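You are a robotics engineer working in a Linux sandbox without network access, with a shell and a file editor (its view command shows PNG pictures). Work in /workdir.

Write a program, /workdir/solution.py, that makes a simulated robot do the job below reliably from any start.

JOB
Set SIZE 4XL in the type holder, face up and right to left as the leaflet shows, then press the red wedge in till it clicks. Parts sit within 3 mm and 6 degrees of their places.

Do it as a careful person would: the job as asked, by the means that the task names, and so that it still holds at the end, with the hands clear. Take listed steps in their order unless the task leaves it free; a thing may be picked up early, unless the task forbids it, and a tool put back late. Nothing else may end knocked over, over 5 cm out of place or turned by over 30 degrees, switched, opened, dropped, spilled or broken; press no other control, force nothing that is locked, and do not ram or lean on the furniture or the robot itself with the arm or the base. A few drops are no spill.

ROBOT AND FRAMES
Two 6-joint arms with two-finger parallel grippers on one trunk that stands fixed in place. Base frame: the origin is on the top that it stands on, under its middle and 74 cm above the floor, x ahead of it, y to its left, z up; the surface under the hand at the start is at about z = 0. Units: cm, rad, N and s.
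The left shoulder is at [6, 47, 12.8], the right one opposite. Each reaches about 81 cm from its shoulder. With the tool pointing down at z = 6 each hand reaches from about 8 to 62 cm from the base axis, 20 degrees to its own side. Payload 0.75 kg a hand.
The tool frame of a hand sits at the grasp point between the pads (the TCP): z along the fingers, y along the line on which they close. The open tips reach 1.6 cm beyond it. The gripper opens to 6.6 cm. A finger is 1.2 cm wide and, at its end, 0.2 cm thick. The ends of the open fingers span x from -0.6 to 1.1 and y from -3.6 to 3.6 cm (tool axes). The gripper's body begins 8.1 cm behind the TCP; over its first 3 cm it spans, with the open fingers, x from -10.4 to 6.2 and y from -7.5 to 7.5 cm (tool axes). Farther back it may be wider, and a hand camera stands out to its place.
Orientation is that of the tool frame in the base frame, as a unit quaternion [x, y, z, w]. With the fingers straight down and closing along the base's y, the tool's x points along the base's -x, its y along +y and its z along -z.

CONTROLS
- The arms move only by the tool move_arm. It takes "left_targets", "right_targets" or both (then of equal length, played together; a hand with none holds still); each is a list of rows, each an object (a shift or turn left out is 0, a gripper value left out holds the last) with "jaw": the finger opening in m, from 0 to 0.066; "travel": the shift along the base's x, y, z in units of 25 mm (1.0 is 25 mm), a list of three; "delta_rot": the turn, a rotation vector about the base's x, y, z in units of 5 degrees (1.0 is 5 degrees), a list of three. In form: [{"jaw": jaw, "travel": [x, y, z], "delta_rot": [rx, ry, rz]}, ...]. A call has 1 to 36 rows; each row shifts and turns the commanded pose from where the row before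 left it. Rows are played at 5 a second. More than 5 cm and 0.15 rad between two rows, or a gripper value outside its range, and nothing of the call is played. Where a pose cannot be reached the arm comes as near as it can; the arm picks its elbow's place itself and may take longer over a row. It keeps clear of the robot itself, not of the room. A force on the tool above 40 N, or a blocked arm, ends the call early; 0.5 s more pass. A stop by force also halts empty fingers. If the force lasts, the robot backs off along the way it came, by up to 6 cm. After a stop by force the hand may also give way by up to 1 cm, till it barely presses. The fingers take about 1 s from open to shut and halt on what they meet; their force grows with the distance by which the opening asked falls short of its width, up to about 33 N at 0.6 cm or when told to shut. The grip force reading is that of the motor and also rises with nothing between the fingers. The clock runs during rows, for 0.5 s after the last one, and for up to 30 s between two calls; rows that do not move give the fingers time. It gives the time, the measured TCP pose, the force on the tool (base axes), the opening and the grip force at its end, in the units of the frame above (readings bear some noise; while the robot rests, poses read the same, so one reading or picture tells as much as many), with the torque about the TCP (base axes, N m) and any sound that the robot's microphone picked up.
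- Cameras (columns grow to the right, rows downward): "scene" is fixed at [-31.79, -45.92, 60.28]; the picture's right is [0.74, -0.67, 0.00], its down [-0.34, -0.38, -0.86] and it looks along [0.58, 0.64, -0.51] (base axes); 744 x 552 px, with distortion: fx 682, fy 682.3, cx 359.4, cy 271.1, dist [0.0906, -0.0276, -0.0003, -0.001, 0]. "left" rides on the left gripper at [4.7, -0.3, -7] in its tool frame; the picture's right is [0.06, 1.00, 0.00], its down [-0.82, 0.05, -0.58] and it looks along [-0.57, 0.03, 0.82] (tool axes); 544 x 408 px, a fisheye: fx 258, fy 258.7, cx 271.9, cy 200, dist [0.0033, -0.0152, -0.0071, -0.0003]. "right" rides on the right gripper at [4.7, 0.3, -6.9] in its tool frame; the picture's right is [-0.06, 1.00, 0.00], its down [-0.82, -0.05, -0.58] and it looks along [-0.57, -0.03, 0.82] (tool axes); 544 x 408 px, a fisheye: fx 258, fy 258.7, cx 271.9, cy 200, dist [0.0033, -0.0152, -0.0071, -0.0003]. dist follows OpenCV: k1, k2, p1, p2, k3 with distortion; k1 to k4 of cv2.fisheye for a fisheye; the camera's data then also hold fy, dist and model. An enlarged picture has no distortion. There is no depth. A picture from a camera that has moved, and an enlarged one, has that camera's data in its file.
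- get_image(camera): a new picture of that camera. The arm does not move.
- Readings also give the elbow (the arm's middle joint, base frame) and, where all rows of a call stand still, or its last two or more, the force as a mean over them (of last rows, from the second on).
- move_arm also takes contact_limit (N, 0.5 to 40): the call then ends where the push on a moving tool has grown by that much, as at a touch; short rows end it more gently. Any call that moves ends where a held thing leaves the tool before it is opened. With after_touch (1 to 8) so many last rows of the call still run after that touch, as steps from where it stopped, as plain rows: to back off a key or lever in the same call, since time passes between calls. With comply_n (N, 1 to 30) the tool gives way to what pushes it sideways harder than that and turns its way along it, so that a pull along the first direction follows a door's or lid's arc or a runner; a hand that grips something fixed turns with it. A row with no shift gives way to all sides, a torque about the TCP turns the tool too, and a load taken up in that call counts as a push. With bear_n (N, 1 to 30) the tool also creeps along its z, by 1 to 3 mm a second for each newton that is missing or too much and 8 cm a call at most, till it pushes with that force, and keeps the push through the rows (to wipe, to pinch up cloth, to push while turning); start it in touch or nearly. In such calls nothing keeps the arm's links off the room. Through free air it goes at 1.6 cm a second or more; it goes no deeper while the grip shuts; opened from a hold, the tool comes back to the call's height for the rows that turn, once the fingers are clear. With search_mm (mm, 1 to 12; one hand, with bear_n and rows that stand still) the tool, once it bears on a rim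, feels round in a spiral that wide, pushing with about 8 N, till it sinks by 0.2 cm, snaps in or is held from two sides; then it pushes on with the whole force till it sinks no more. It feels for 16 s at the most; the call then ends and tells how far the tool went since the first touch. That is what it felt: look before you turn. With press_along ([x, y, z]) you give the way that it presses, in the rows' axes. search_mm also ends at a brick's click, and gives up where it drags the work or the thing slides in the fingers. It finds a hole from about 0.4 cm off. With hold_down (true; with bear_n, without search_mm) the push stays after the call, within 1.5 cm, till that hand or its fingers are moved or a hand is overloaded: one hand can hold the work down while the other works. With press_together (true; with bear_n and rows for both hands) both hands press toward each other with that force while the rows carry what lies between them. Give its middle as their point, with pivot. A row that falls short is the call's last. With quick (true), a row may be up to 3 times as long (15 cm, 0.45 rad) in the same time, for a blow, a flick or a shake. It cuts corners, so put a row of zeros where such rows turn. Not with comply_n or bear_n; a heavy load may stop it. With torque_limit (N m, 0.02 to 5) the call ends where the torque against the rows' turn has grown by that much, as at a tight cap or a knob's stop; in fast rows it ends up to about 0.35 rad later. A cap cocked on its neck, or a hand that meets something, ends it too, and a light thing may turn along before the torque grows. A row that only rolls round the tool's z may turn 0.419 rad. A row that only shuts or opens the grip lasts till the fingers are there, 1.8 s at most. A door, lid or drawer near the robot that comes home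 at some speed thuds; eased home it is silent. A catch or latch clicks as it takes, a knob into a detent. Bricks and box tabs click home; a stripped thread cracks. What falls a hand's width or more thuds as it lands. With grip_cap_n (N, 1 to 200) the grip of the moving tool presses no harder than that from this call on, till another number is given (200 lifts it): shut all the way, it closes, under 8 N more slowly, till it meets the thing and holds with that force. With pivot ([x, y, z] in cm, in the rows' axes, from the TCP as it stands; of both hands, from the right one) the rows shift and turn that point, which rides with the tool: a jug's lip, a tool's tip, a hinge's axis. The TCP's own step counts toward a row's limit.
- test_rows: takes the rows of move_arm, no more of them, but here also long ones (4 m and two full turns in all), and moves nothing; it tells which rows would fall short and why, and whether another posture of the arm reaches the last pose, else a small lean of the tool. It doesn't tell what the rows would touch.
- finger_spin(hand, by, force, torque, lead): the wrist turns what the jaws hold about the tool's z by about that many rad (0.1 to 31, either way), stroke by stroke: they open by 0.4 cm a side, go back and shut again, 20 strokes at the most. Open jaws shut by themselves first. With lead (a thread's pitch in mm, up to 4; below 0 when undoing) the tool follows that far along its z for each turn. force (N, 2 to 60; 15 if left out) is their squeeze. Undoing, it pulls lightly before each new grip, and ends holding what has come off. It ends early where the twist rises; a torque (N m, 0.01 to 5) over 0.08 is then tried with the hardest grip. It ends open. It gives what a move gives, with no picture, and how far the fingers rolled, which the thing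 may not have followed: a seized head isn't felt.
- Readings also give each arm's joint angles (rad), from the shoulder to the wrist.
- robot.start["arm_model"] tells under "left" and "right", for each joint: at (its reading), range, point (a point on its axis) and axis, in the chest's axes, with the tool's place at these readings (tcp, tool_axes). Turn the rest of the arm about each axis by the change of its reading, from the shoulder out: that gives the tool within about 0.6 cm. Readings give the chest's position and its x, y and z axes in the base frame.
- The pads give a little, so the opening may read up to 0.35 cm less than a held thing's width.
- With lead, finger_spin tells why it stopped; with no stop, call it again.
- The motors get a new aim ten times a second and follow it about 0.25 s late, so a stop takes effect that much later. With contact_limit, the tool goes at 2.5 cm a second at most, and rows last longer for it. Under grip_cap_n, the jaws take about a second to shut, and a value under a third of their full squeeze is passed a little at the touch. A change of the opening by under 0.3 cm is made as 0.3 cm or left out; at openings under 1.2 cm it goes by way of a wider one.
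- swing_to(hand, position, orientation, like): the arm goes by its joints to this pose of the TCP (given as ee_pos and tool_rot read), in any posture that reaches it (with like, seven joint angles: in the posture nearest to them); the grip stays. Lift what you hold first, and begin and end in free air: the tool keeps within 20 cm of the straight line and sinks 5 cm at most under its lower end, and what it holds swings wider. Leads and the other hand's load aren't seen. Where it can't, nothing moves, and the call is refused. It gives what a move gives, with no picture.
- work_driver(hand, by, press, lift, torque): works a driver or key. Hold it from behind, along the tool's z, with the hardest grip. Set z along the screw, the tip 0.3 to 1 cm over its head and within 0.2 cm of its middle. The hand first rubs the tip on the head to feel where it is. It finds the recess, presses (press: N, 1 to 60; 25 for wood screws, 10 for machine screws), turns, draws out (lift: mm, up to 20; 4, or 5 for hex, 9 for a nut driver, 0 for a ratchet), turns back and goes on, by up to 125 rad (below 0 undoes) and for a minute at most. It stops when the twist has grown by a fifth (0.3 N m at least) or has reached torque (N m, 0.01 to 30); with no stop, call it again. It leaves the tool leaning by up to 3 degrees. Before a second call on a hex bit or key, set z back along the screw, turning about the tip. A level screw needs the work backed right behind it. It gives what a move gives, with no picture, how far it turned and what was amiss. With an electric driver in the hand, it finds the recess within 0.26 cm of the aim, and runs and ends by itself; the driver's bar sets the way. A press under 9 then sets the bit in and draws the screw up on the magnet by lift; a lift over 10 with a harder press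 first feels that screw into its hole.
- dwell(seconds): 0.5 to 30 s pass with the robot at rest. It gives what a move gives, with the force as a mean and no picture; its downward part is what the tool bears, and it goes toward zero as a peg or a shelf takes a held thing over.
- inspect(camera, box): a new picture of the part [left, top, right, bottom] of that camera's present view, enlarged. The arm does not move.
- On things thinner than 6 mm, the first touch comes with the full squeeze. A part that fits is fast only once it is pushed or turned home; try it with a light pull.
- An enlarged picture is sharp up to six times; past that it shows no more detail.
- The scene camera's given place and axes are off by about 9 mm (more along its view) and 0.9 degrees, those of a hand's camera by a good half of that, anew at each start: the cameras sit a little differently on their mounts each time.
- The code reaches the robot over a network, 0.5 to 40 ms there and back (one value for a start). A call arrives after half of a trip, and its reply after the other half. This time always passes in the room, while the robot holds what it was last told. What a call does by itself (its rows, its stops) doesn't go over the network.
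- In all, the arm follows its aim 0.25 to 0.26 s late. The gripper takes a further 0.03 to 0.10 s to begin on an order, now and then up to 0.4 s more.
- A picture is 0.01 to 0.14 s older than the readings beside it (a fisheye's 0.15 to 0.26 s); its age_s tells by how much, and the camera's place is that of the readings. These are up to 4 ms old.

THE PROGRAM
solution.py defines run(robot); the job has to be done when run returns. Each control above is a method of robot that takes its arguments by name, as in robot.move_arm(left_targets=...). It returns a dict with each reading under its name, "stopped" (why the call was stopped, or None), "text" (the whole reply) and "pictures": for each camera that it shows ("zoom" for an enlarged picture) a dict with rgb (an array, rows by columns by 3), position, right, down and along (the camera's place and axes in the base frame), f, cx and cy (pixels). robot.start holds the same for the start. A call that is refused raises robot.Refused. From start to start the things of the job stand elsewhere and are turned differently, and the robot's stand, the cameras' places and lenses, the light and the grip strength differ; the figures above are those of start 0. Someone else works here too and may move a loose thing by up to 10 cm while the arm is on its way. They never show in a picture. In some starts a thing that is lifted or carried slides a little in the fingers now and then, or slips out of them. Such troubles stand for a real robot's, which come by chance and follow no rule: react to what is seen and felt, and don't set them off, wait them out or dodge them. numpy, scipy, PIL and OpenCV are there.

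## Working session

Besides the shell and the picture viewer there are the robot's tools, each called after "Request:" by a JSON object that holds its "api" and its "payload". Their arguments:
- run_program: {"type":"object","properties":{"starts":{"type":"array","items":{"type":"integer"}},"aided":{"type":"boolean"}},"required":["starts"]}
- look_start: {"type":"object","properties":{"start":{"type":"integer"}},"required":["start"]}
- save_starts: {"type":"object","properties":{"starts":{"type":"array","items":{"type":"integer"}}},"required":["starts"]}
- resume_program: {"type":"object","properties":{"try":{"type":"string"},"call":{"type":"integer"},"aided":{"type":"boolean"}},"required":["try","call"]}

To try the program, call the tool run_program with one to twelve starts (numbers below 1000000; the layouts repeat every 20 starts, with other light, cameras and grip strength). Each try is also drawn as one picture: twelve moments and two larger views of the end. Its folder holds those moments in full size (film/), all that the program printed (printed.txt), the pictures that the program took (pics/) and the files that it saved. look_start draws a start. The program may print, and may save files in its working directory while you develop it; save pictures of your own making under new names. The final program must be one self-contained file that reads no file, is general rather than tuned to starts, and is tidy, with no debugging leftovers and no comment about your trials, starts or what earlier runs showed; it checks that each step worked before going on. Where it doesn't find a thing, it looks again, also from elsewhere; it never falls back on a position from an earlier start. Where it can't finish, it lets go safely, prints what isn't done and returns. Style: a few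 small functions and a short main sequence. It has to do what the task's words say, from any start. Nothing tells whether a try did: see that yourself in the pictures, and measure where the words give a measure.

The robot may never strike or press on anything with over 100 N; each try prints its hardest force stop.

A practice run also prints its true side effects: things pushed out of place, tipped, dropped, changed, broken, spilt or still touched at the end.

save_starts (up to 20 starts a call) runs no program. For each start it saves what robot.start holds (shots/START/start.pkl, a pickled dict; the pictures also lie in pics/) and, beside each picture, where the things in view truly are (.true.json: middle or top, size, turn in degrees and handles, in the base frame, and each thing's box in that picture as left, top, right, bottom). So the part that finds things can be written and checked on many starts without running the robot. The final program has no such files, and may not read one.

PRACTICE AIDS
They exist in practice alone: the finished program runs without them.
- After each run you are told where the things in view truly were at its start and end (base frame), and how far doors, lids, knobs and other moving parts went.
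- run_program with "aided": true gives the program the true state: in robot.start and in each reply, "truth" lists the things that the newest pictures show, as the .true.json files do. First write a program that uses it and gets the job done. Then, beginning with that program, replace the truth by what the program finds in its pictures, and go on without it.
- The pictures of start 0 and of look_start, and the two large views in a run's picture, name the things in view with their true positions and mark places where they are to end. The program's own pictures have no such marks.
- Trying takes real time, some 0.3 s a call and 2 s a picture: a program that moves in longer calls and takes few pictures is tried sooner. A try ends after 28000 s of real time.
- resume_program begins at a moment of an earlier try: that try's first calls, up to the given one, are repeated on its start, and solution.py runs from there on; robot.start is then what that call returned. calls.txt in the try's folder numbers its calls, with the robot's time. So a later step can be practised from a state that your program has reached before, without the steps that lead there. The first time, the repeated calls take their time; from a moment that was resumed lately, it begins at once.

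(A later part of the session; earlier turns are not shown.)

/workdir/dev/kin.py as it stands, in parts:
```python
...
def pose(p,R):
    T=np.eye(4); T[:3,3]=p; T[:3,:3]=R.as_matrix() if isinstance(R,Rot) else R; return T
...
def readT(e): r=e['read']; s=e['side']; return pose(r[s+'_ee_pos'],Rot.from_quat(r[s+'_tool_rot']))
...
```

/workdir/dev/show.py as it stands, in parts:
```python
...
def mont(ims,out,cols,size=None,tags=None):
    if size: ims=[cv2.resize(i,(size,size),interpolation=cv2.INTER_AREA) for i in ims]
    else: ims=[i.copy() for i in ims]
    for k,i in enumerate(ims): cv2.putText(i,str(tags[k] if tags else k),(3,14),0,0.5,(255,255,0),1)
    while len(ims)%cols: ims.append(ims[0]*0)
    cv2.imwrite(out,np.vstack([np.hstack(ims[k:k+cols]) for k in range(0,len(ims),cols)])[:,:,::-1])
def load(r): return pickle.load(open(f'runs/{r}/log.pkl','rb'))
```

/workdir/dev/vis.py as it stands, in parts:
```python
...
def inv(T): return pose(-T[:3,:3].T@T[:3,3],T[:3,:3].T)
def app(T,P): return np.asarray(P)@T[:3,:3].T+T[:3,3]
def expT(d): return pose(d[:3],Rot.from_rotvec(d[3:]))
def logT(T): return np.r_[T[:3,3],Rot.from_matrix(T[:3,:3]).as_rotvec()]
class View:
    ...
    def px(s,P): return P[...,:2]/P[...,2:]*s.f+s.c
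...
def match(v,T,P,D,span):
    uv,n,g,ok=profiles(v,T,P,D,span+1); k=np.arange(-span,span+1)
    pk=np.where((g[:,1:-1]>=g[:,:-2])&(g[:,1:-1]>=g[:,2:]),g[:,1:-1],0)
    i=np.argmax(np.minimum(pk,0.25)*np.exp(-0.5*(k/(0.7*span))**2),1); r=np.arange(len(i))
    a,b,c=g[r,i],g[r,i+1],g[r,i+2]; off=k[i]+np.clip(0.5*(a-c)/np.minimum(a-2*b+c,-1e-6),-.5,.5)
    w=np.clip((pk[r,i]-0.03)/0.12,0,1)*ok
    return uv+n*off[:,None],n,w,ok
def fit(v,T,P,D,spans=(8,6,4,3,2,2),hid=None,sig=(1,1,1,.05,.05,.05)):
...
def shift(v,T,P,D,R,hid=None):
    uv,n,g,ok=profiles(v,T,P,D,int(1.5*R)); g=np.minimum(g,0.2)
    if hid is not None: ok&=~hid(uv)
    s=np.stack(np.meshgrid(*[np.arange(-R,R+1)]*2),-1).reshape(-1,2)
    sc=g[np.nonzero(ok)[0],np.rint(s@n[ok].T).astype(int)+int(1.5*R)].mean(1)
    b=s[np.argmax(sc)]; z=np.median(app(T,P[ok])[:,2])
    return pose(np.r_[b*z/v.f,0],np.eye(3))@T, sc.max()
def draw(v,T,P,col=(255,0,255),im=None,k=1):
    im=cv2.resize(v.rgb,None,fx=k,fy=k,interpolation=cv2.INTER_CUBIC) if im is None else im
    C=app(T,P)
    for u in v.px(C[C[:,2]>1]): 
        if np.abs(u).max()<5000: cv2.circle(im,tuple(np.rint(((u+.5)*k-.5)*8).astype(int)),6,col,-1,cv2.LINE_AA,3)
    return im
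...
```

View /workdir/dev/a.png

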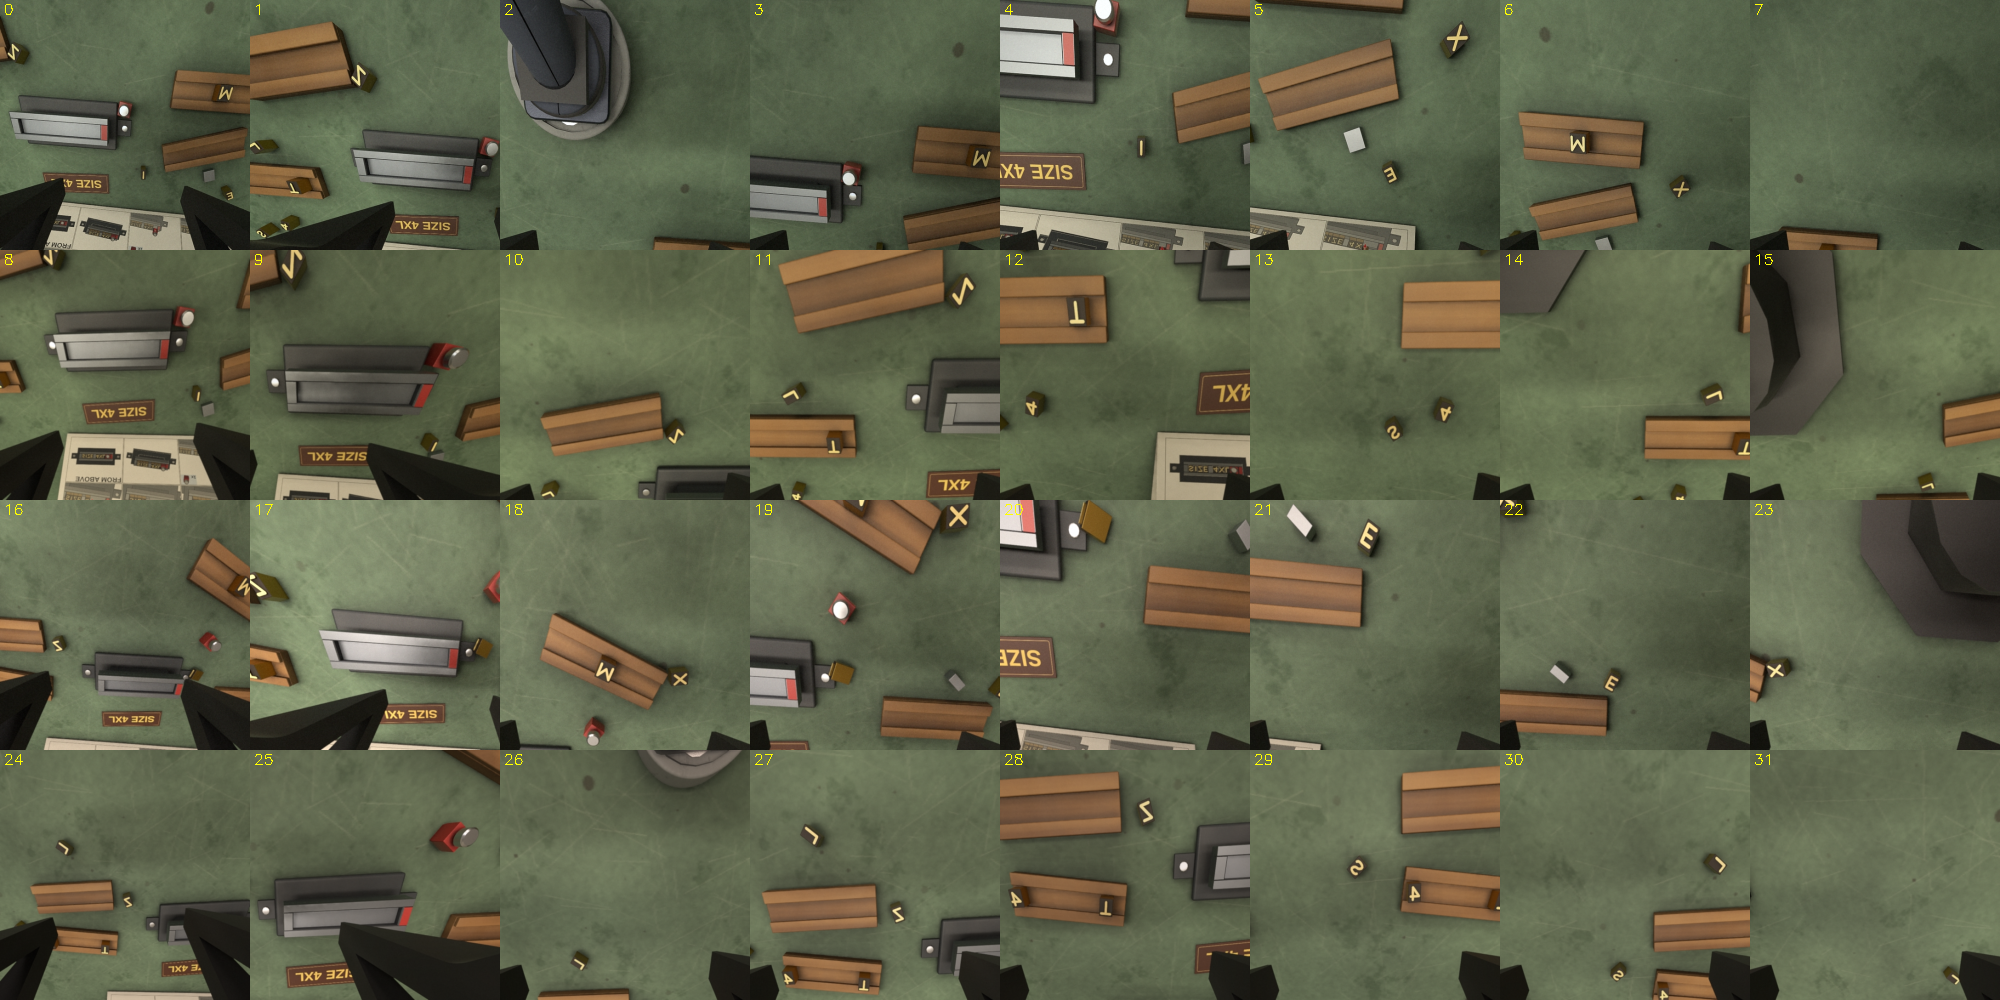

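View /workdir/dev/b.png

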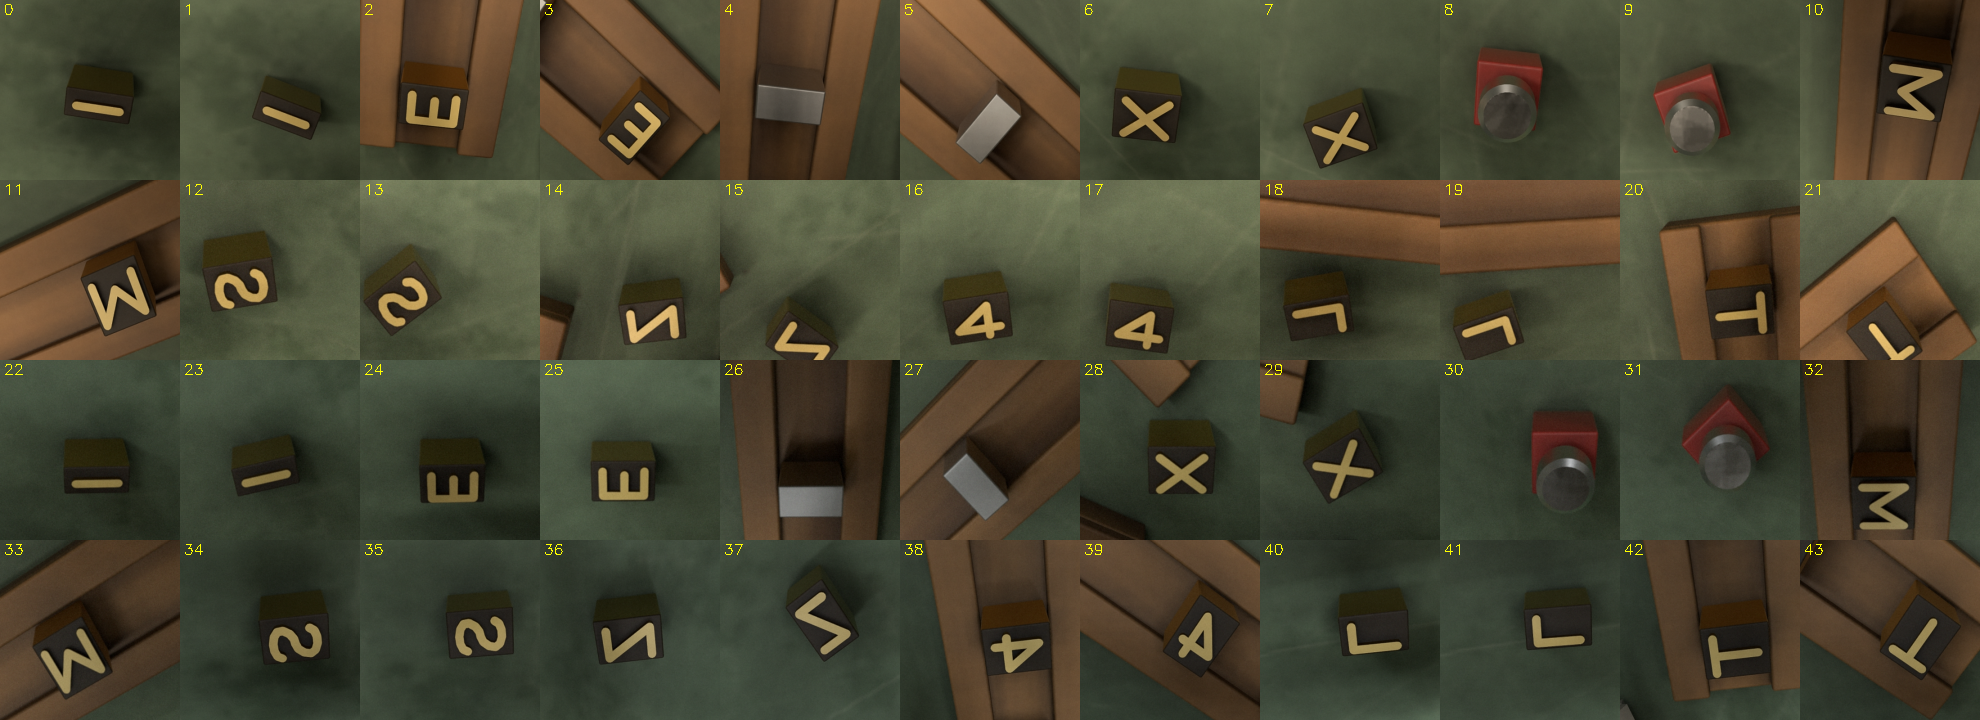

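```bash
cd /workdir; cat > dev/gl1.py <<'E'
import sys; sys.path.insert(0,'dev')
from vis import *; from show import *
from scipy.optimize import least_squares
np.set_printoptions(linewidth=200,suppress=True,precision=3)
NAME={'letter s type':'S','letter i type':'I','letter z type':'Z','letter e type':'E','figure four type':'4','letter x type':'X','letter l type':'L','letter t type':'T','letter m type':'M','blank type':'_','locking wedge':'W'}
W={'S':1.2,'I':.8,'Z':1.2,'E':1.1,'4':1.3,'X':1.4,'L':1.1,'T':1.4,'M':1.6,'_':1.0,'W':1.8}
h=.6
G={'I':[[(0,-h),(0,h)]],'Z':[[(-.36,h),(.36,h),(-.36,-h),(.36,-h)]],'E':[[(.33,h),(-.33,h),(-.33,-h),(.33,-h)],[(-.33,0),(.22,0)]],
'L':[[(-.33,h),(-.33,-h),(.33,-h)]],'T':[[(-.46,h),(.46,h)],[(0,h),(0,-h)]],'X':[[(-.46,-h),(.46,h)],[(-.46,h),(.46,-h)]],
'M':[[(-.56,-h),(-.56,h),(0,-.2),(.56,h),(.56,-h)]],'4':[[(.23,-h),(.23,h),(-.42,-.25),(.42,-.25)]],
'S':[[(.35,.36),(.22,.55),(0,.6),(-.22,.55),(-.35,.36),(-.28,.15),(0,0),(.28,-.15),(.35,-.36),(.22,-.55),(0,-.6),(-.22,-.55),(-.35,-.36)]]}
G={k:[np.array(s,float) for s in v] for k,v in G.items()}
def dist(strokes,ab):
    d=np.full(ab.shape[:-1],9.)
    for s in strokes:
        for a,b in zip(s[:-1],s[1:]):
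            t=np.clip((ab-a)@(b-a)/((b-a)@(b-a)),0,1); d=np.minimum(d,np.linalg.norm(ab-a-t[...,None]*(b-a),axis=-1))
    return d
def outline(strokes,r,z):
    g=(np.arange(400)-199.5)/200; ab=np.stack(np.meshgrid(g,g),-1)
    cs,_=cv2.findContours((dist(strokes,ab)<r+.0025).astype(np.uint8),cv2.RETR_LIST,cv2.CHAIN_APPROX_NONE)
    P=[];D=[]
    for c in cs:
        c=(c[:,0]-199.5)/200; t=np.roll(c,-6,0)-np.roll(c,6,0); P.append(c[::16]); D.append(t[::16])
    P=np.vstack(P)[:,::-1];D=np.vstack(D)[:,::-1]; D/=np.linalg.norm(D,axis=1)[:,None]
    return np.c_[P,np.full(len(P),z)],np.c_[D,0*D[:,0]]
def boxpts(size,eye,far=True,n=14):
    lo=np.array([-size[0]/2,-size[1]/2,0]); hi=lo+size; P=[];D=[]
    for k in range(3):
        i,j=(k+1)%3,(k+2)%3
        for a in(0,1):
            for b in(0,1):
                p=lo.copy(); p[i]=(lo,hi)[a][i]; p[j]=(lo,hi)[b][j]
                e=eye-p; e/=np.linalg.norm(e); fi=e[i]*(2*a-1); fj=e[j]*(2*b-1)
                vis=max(fi,fj)>0.05
                if not far and k!=2 and p[2]>0 and min(fi,fj)<-0.12: vis=False
                if vis:
                    d=np.eye(3)[k]; P.append(p+np.linspace(.08,.92,n)[:,None]*d*size[k]); D.append(np.tile(d,(n,1)))
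    return np.vstack(P),np.vstack(D)
def yellow(rgb):
    f=rgb.astype(np.float32); return np.minimum(f[...,0],f[...,1]*1.25)-0.5*f[...,2]
def closeups():
    out=[]
    for r in ('006_start3','006_start14','006_start5','006_start8'):
        L=load(r); T={t['name']:t for t in L[0]['truth']}
        for e in L:
            if e['tag'] in NAME and T[e['tag']]['tilt']==0: out.append((NAME[e['tag']],e,T[e['tag']]))
    return out
def tpose(t): return pose([t['centre'][0],t['centre'][1],t['foot_top_z'][0]],Rot.from_euler('z',t['yaw']+90,degrees=True))
if __name__=='__main__':
  r,zs,zg=.115,2.03,2.3; data=[]
  for n,e,t in closeups():
    if n in'_W': continue
    v=View(e['pic']); T0=inv(v.cam)@tpose(t); P,D=outline(G[n],r,zg); best=None
    for a in(-6,-3,0,3,6):
      for k in(.88,.94,1,1.06,1.12):
        T=T0@expT(np.r_[0,0,0,0,0,np.radians(a)]); c=app(T,[0,0,zg]); T[:3,3]+=c*(k-1)
        uv=v.px(app(T,P)); m=np.zeros((544,544),np.float32)
        g=np.mgrid[-.9:.9:.01,-W[n]/2:W[n]/2:.01].reshape(2,-1).T; ins=dist(G[n],g[:,::-1])<r
        u=np.rint(v.px(app(T,np.c_[g,np.full(len(g),zg)]))).astype(int); o=u.min(0); u-=o
        m=np.zeros(u.max(0)[::-1]+1,np.float32); m[u[ins,1],u[ins,0]]=1; m=cv2.dilate(m,np.ones((2,2)))
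        sc=cv2.matchTemplate(yellow(v.rgb),m,cv2.TM_CCOEFF_NORMED); _,s,_,loc=cv2.minMaxLoc(sc)
        if best is None or s>best[0]: best=(s,pose(np.r_[(loc-o)*c[2]*k/v.f,0],np.eye(3))@T)
    T=best[1]; 
    Pb,Db=boxpts(np.array([1.8,W[n],zs]),inv(T)[:3,3],False)
    C=pose([0,0,zg],np.eye(3))
    T=fit(v,T@C,P-[0,0,zg],D,spans=(8,5,3),sig=(1,1,1,.003,.003,.1))[0]
    T,q,_=fit(v,T,np.r_[P,Pb]-[0,0,zg],np.r_[D,Db],spans=(12,8,6,4,3,3)); T=T@inv(C)
    data.append([n,e,t,T]); print(n,round(best[0],2),round(q,2),end=' | ')
  pickle.dump(data,open('dev/gfit.pkl','wb'))
E
export OMP_NUM_THREADS=1; time python3 dev/gl1.py; cat > dev/gl2.py <<'E'
from gl1 import *
data=pickle.load(open('dev/gfit.pkl','rb')); V=[View(d[1]['pic']) for d in data]
r,zs,zg=.115,2.03,2.3; Wd=dict(W)
for it in range(4):
    # joint fit: poses, widths, shoulder height, strokes
    meas=[]
    for d,v in zip(data,V):
        n,T=d[0],d[3]; P,D=outline(G[n],r,zg); Pb,Db=boxpts(np.array([1.8,Wd[n],zs]),inv(T)[:3,3],False)
        m,nn,w,ok=match(v,T,P,D,(6,4,3,3)[it]); mb,nb,wb,ok=match(v,T,Pb,Db,(6,4,3,3)[it])
        meas.append((m[w>.5],mb,nb,wb,Pb/[1.8,Wd[n],zs]))
    names=list(G); sizes=[sum(s.size for s in G[n]) for n in names]
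    def unpack(x):
        g={};k=2+len(names)
        for n in names:
            g[n]=[]
            for s in G[n]: g[n].append(x[k:k+s.size].reshape(-1,2)); k+=s.size
        return x[0],x[1],dict(zip(names,x[2:])),g,x[k:].reshape(-1,6)
    x0=np.r_[r,zs,[Wd[n] for n in names],np.concatenate([s.ravel() for n in names for s in G[n]]),np.zeros(6*len(data))]; K=len(x0)-6*len(data)
    def one(x,i):
        r_,zs_,w_,g_,dd=unpack(x); d,v=data[i],V[i]; m,mb,nb,wb,Pu=meas[i]; T=d[3]@expT(dd[i]); Ti=inv(T)
        ray=np.c_[(m-v.c)/v.f,np.ones(len(m))]@Ti[:3,:3].T; p=Ti[:3,3]+ray*((zg-Ti[2,3])/ray[:,2])[:,None]
        return np.r_[(dist(g_[d[0]],p[:,1::-1])-r_)*v.f/T[2,3],((v.px(app(T,Pu*[1.8,w_[d[0]],zs_]))-mb)*nb).sum(1)*np.sqrt(wb)]
    x=x0.copy()
    for gn in range(4):
        Hs=np.eye(len(x))*1.0; b=np.zeros(len(x)); al=[]
        for i,d in enumerate(data):
            j=names.index(d[0]); o=2+len(names)+sum(sizes[:j]); idx=np.r_[0,1,2+j,o:o+sizes[j],K+6*i:K+6*i+6]
            e=one(x,i); J=np.stack([(one(x+1e-4*np.eye(1,len(x),k)[0],i)-e)/1e-4 for k in idx],1); w=1/(1+(e/.7)**2)
            Hs[np.ix_(idx,idx)]+=J.T@(J*w[:,None]); b[idx]+=J.T@(w*e); al.append(np.abs(e))
        Hs[:K,:K]+=np.eye(K)*300
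        x-=np.linalg.solve(Hs,b)
    r,zs,w_,G,dd=unpack(x); Wd.update(w_)
    for d,k in zip(data,dd): d[3]=d[3]@expT(k)
    print(r,zs,{k:round(float(v),3) for k,v in w_.items()},np.median(np.concatenate(al)))
for n in G: print(n,[s.round(3).tolist() for s in G[n]])
for d,v in list(zip(data,V))[:36]:
    E=tpose(d[2])@inv(d[3])@inv(v.cam); c=np.array(d[2]['centre']); print(d[0],d[1]['side'],c,(app(E,c)-c).round(2),np.degrees(logT(E)[3:]).round(1))
ims=[]
for d,v in zip(data,V):
    n,T=d[0],d[3]; P=np.r_[outline(G[n],r,zg)[0],boxpts(np.array([1.8,Wd[n],zs]),inv(T)[:3,3],False)[0]]
    c=v.px(app(T,[0,0,1.5])); ims.append(cv2.getRectSubPix(draw(v,T,P),(260,260),tuple(c)))
mont(ims[::3][:21],'dev/a.png',7)
pickle.dump((G,r,zs,Wd,data),open('dev/gfit2.pkl','wb'))
E
time python3 dev/gl2.py
```

```text
I 0.97 0.77 | I 0.94 0.86 | E 0.91 0.84 | E 0.9 0.72 | X 0.93 0.81 | X 0.93 0.84 | M 0.8 0.68 | M 0.81 0.69 | S 0.9 0.66 | S 0.89 0.66 | Z 0.95 0.73 | Z 0.95 0.75 | 4 0.95 0.84 | 4 0.95 0.72 | L 0.96 0.83 | L 0.95 0.74 | T 0.91 0.6 | T 0.88 0.64 | I 0.95 0.76 | I 0.95 0.78 | E 0.92 0.67 | E 0.95 0.63 | X 0.96 0.54 | X 0.95 0.69 | M 0.86 0.65 | M 0.79 0.66 | S 0.89 0.79 | S 0.89 0.78 | Z 0.93 0.83 | Z 0.96 0.78 | 4 0.9 0.78 | 4 0.89 0.86 | L 0.96 0.88 | L 0.97 0.85 | T 0.9 0.76 | T 0.88 0.68 | I 0.95 0.66 | I 0.92 0.68 | E 0.92 0.77 | E 0.93 0.84 | X 0.9 0.68 | X 0.92 0.65 | M 0.81 0.73 | M 0.78 0.63 | S 0.9 0.54 | S 0.89 0.55 | Z 0.96 0.64 | Z 0.95 0.7 | 4 0.94 0.74 | 4 0.95 0.63 | L 0.93 0.9 | L 0.96 0.71 | T 0.93 0.74 | T 0.86 0.75 | E 0.94 0.68 | E 0.93 0.66 | X 0.92 0.65 | X 0.93 0.66 | M 0.87 0.61 | M 0.83 0.64 | S 0.89 0.56 | S 0.89 0.71 | Z 0.94 0.84 | Z 0.91 0.73 | 4 0.9 0.8 | 4 0.83 0.69 | L 0.52 0.0 | L 0.95 0.72 | T 0.5 0.13 | T 0.87 0.74 | 0.11822142468503785 2.07120244980838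 {'I': 0.777, 'Z': 1.189, 'E': 1.11, 'L': 1.065, 'T': 1.42, 'X': 1.387, 'M': 1.592, '4': 1.311, 'S': 1.214} 0.2988480269300776
0.11802733933171833 2.076999199393301 {'I': 0.771, 'Z': 1.183, 'E': 1.109, 'L': 1.066, 'T': 1.43, 'X': 1.38, 'M': 1.598, '4': 1.309, 'S': 1.219} 0.25264268951866203
0.11790932943075183 2.08106006590629 {'I': 0.769, 'Z': 1.178, 'E': 1.108, 'L': 1.068, 'T': 1.432, 'X': 1.368, 'M': 1.602, '4': 1.311, 'S': 1.232} 0.23277274639028883
0.11791026483740338 2.084328076108734 {'I': 0.769, 'Z': 1.174, 'E': 1.11, 'L': 1.069, 'T': 1.434, 'X': 1.364, 'M': 1.605, '4': 1.311, 'S': 1.24} 0.22617910877120534
I [[[0.0, -0.57], [0.002, 0.574]]]
Z [[[-0.354, 0.571], [0.378, 0.568], [-0.361, -0.594], [0.367, -0.599]]]
E [[[0.325, 0.579], [-0.34, 0.578], [-0.338, -0.579], [0.327, -0.582]], [[-0.33, 0.02], [0.226, 0.022]]]
L [[[-0.316, 0.576], [-0.315, -0.578], [0.345, -0.583]]]
T [[[-0.493, 0.573], [0.476, 0.571]], [[-0.012, 0.578], [-0.008, -0.582]]]
X [[[-0.461, -0.579], [0.46, 0.567]], [[-0.456, 0.569], [0.454, -0.585]]]
M [[[-0.573, -0.555], [-0.569, 0.609], [-0.004, -0.236], [0.564, 0.606], [0.566, -0.517]]]
4 [[[0.22, -0.571], [0.213, 0.579], [-0.413, -0.252], [0.433, -0.254]]]
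S [[[0.367, 0.419], [0.272, 0.543], [0.023, 0.608], [-0.218, 0.549], [-0.323, 0.416], [-0.284, 0.233], [-0.147, 0.068], [0.218, -0.062], [0.372, -0.302], [0.286, -0.5], [-0.006, -0.574], [-0.292, -0.52], [-0.389, -0.365]]]
I left [36.4 22.6  1.2] [ 0.02 -0.31  0.48] [-4.6  1.2  3.6]
I left [36.4 22.6  1.2] [-0.26 -0.58  0.5 ] [-2.8  1.5  3.3]
E left [30.4 28.9  2.4] [-0.44  0.02  0.29] [-1.8  2.3  4. ]
E left [30.4 28.9  2.4] [-0.37 -0.53  0.36] [-2.5  1.8  3.2]
X left [14.7 28.3  1.2] [-0.56  0.25  0.34] [-0.8  2.   3.9]
X left [14.7 28.3  1.2] [-0.89 -0.13  0.53] [-1.6  2.1  3. ]
M left [23.  25.5  2.4] [-0.45 -0.74  0.13] [-2.3  0.4  4.5]
M left [23.  25.5  2.4] [-0.47 -0.71  0.13] [-0.9  2.1  3.6]
S right [ 39.7 -28.3   1.2] [-0.31  0.98  0.09] [ 5.1  0.  -3.8]
S right [ 39.7 -28.3   1.2] [-0.5   1.53  0.24] [ 5.1 -0.2 -2.9]
Z right [ 27.5 -10.2   1.2] [-0.84  0.76  0.23] [ 3.6  2.9 -3.8]
Z right [ 27.5 -10.2   1.2] [-1.32  1.2   0.28] [ 4.   2.7 -3.3]
4 right [ 39.7 -16.8   1.2] [-0.44  0.85  0.13] [ 5.4  2.2 -4. ]
4 right [ 39.7 -16.8   1.2] [-0.76  1.35  0.08] [ 6.   2.1 -3. ]
L right [ 26.8 -20.6   1.2] [-0.8   0.98  0.02] [ 3.8  2.  -4.6]
L right [ 26.8 -20.6   1.2] [-1.25  1.47  0.11] [ 4.   2.4 -3.6]
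T right [ 32.5 -13.3   2.4] [-0.69  0.63 -0.05] [-0.2  1.9 -3.5]
T right [ 32.5 -13.3   2.4] [-1.07  1.19  0.12] [ 4.   0.2 -2.3]
I left [42.4 22.   1.2] [-0.2  -0.26  0.19] [ 2.3 -0.6 -3.2]
I left [42.4 22.   1.2] [-0.34  0.07  0.45] [ 1.9 -1.4 -3.1]
E left [42.4 30.3  1.2] [-0.48 -0.07  0.33] [ 2.3 -0.2 -3.5]
E left [42.4 30.3  1.2] [-0.45  0.19  0.33] [ 2.4 -0.6 -3.3]
X left [25.8 33.3  1.2] [ 0.2  -0.25  0.34] [ 2.4 -0.6 -3.2]
X left [25.8 33.3  1.2] [-0.08  0.18  0.39] [ 2.6 -0.8 -2.8]
M left [23.  25.5  2.4] [0.12 0.96 0.17] [ 2.7  0.  -4.2]
M left [23.  25.5  2.4] [0.05 0.59 0.06] [ 2.5 -1.3 -3.2]
S right [ 32.3 -29.1   1.2] [ 0.28 -0.68  0.3 ] [-1.7 -0.4 -2.7]
S right [ 32.3 -29.1   1.2] [ 0.28 -0.83  0.39] [-1.9 -0.5 -2.9]
Z right [ 15.  -11.8   1.2] [ 0.19 -0.39  0.3 ] [-0.7 -0.1 -2.6]
Z right [ 15.  -11.8   1.2] [ 0.5  -0.66  0.38] [-0.8 -0.4 -3. ]
4 right [ 39.4 -19.2   2.4] [ 0.67 -0.29  0.09] [-1.4 -0.6 -3. ]
4 right [ 39.4 -19.2   2.4] [ 0.56 -0.72  0.33] [-1.  -0.8 -3.3]
L right [ 28.3 -18.1   1.2] [ 0.38 -0.66  0.41] [-1.4 -0.9 -2.5]
L right [ 28.3 -18.1   1.2] [ 0.4  -0.79  0.62] [-1.4 -1.3 -2.7]
T right [ 40.5 -15.2   2.4] [ 0.58 -0.33  0.25] [-1.2 -1.  -3. ]
T right [ 40.5 -15.2   2.4] [ 0.54 -0.74  0.31] [-1.1 -1.  -3.3]
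real	0m16.587s
user	0m16.080s
sys	0m0.297s

real	0m12.602s
user	0m11.478s
sys	0m1.189s
```

View /workdir/dev/a.png

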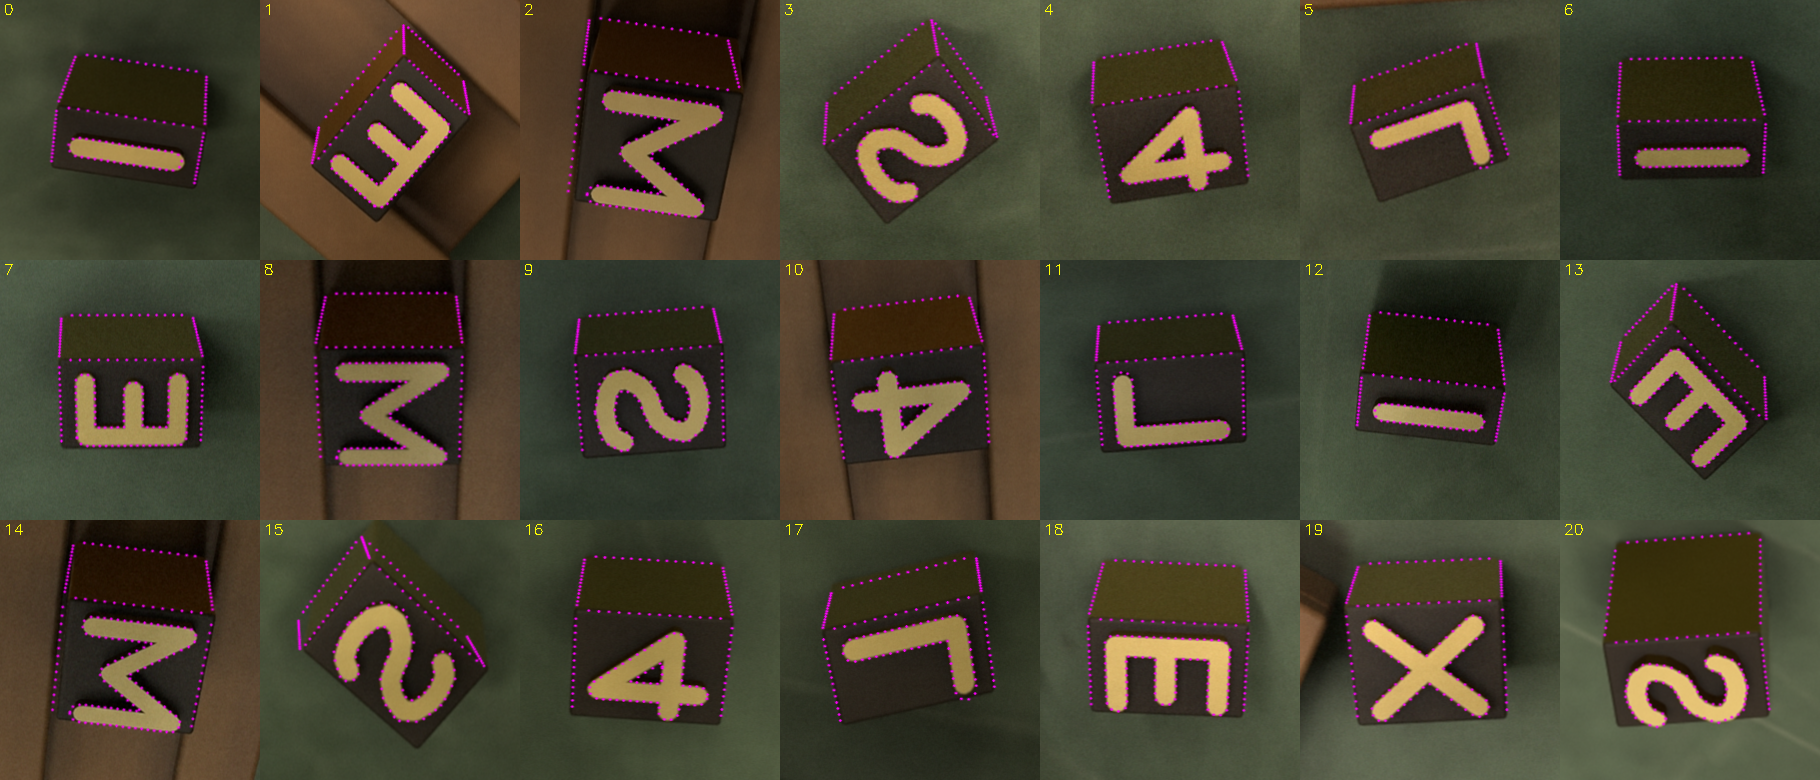

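```bash
cd /workdir; cat > dev/fing1.py <<'E'
import sys; sys.path.insert(0,'dev')
from vis import *; from show import *; from kin import *
from scipy.optimize import least_squares
np.set_printoptions(linewidth=200,suppress=True,precision=3)
par=dict(t=.2,a0=0,kx=.1,ky=0.0,kx2=.3,ky2=.6,xb=-.6,zb=1.6)
def fpts(p,w):
    P=[];D=[]
    for s in(1,-1):
        A=np.array([.6,s*(w/2+p['a0']),1.6]); B=np.array([p['xb'],A[1],p['zb']]); C=A+[0,s*p['t'],0]
        for a,b,n in((A,B,12),(A,C,3),(B,B+1.5*np.array([-p['kx'],s*p['ky'],-1]),14),(C,C+1.2*np.array([p['kx2'],s*p['ky2'],-1]),14)):
            P.append(a+np.linspace(.15,.85,n)[:,None]*(b-a)); D.append(np.tile((b-a)/np.linalg.norm(b-a),(n,1)))
    return np.vstack(P),np.vstack(D)
groups=[]
for r in('004_start0','006_start3','006_start14','006_start5','006_start8'):
    for side in('left','right'):
        es=[e for e in load(r) if e['tag'][:4]=='fing' and e['side']==side]
        groups.append([r,side,[(View(e['pic']),e['read'][side+'_width'],readT(e)) for e in es]])
ims=[]
for g in groups:
    v,w,tool=g[2][1]; T0=inv(v.cam)@tool; P,D=fpts(par,w); best=None
    for k in np.arange(.92,1.09,.02):
        T=T0.copy(); T[:3,3]+=(k-1)*app(T0,[0,0,1.6]); T,sc=shift(v,T,P,D,100)
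        T,q,_=fit(v,T,P,D,sig=(1,1,1,.01,.01,.01))
        if best is None or q>best[0]: best=(q,T)
    g.append(best[1]); g.append(T0); print(g[0],g[1],best[0],[x[1] for x in g[2]])
names=['t','a0','kx','ky','kx2','ky2','xb']; p=dict(par)
for span in(10,6,4,3,2):
    M=[[match(v,g[3],*fpts(p,w),span) for v,w,_ in g[2]] for g in groups]
    def res(x):
        q=dict(p); q.update(zip(names,x)); out=[]
        for i,(g,Ms) in enumerate(zip(groups,M)):
            T=g[3]@expT(x[len(names)+6*i:][:6])
            for (v,w,_),(m,n,wt,ok) in zip(g[2],Ms): out.append(((v.px(app(T,fpts(q,w)[0]))-m)*n).sum(1)*np.sqrt(wt))
            out.append(logT(inv(g[4])@T)[3:]/0.008)
        return np.concatenate(out)
    s=least_squares(res,np.r_[[p[k] for k in names],np.zeros(6*len(groups))],loss='cauchy',f_scale=1,max_nfev=10)
    p.update(zip(names,s.x))
    for i,g in enumerate(groups): g[3]=g[3]@expT(s.x[len(names)+6*i:][:6])
    print({k:round(float(x),3) for k,x in p.items()},np.median(np.abs(s.fun)))
for g in groups:
    d=logT(inv(g[4])@g[3]); print(g[0],g[1],d[:3],np.degrees(d[3:]))
    ims+=[draw(v,g[3],fpts(p,w)[0])[150:450] for v,w,_ in g[2]]
mont(ims[6:15],'dev/a.png',3)
pickle.dump({(g[0],g[1]):g[3] for g in groups},open('dev/handeye.pkl','wb'))
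E
export OMP_NUM_THREADS=1; time python3 dev/fing1.py
```

```text
004_start0 left 0.406594147553315 [6.59, 4.0, 2.39]
004_start0 right 0.5127447165694892 [6.59, 4.0, 2.39]
006_start3 left 0.4193700302478879 [6.6, 4.0, 2.41]
006_start3 right 0.7085652700284633 [6.6, 4.0, 2.41]
006_start14 left 0.5793712429884004 [6.59, 4.0, 2.41]
006_start14 right 0.7054688523455364 [6.59, 4.0, 2.41]
006_start5 left 0.581001414809116 [6.59, 3.99, 2.39]
006_start5 right 0.6465830861786266 [6.59, 3.99, 2.39]
006_start8 left 0.704945295284956 [6.6, 4.0, 2.4]
006_start8 right 0.42481740315755206 [6.6, 4.0, 2.4]
{'t': 0.321, 'a0': -0.013, 'kx': 0.273, 'ky': 0.07, 'kx2': 0.182, 'ky2': 1.279, 'xb': -0.603, 'zb': 1.6} 0.27400047351570056
{'t': 0.083, 'a0': -0.013, 'kx': 0.344, 'ky': 0.097, 'kx2': 0.278, 'ky2': 0.828, 'xb': -0.623, 'zb': 1.6} 0.13642651222588192
{'t': 0.252, 'a0': -0.013, 'kx': 0.342, 'ky': 0.097, 'kx2': 0.279, 'ky2': 0.644, 'xb': -0.614, 'zb': 1.6} 0.15392072747600208
{'t': 0.216, 'a0': -0.012, 'kx': 0.34, 'ky': 0.096, 'kx2': 0.276, 'ky2': 0.607, 'xb': -0.621, 'zb': 1.6} 0.1173406572366858
{'t': 0.235, 'a0': -0.012, 'kx': 0.34, 'ky': 0.095, 'kx2': 0.282, 'ky2': 0.518, 'xb': -0.621, 'zb': 1.6} 0.09618241262630023
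004_start0 left [ 0.003 -0.422  1.399] [-0.142 -3.281  0.908]
004_start0 right [ 0.538  0.199 -0.499] [-0.094  0.061  0.852]
006_start3 left [0.76  0.005 0.085] [ 0.262  1.258 -1.836]
006_start3 right [ 0.514 -0.195 -0.392] [-0.009 -0.069 -0.123]
006_start14 left [-0.065  0.428  0.277] [-0.004 -0.043 -0.138]
006_start14 right [0.801 0.412 0.111] [-0.133 -0.275  0.034]
006_start5 left [-0.085 -0.07   0.393] [0.344 1.001 0.716]
006_start5 right [ 0.564  0.194 -0.536] [0.126 0.086 0.154]
006_start8 left [ 0.648 -0.359 -0.409] [0.498 1.339 0.171]
006_start8 right [ 0.98  -0.3   -0.452] [1.64  5.45  0.093]
real	0m17.328s
user	0m16.841s
sys	0m0.440s
```

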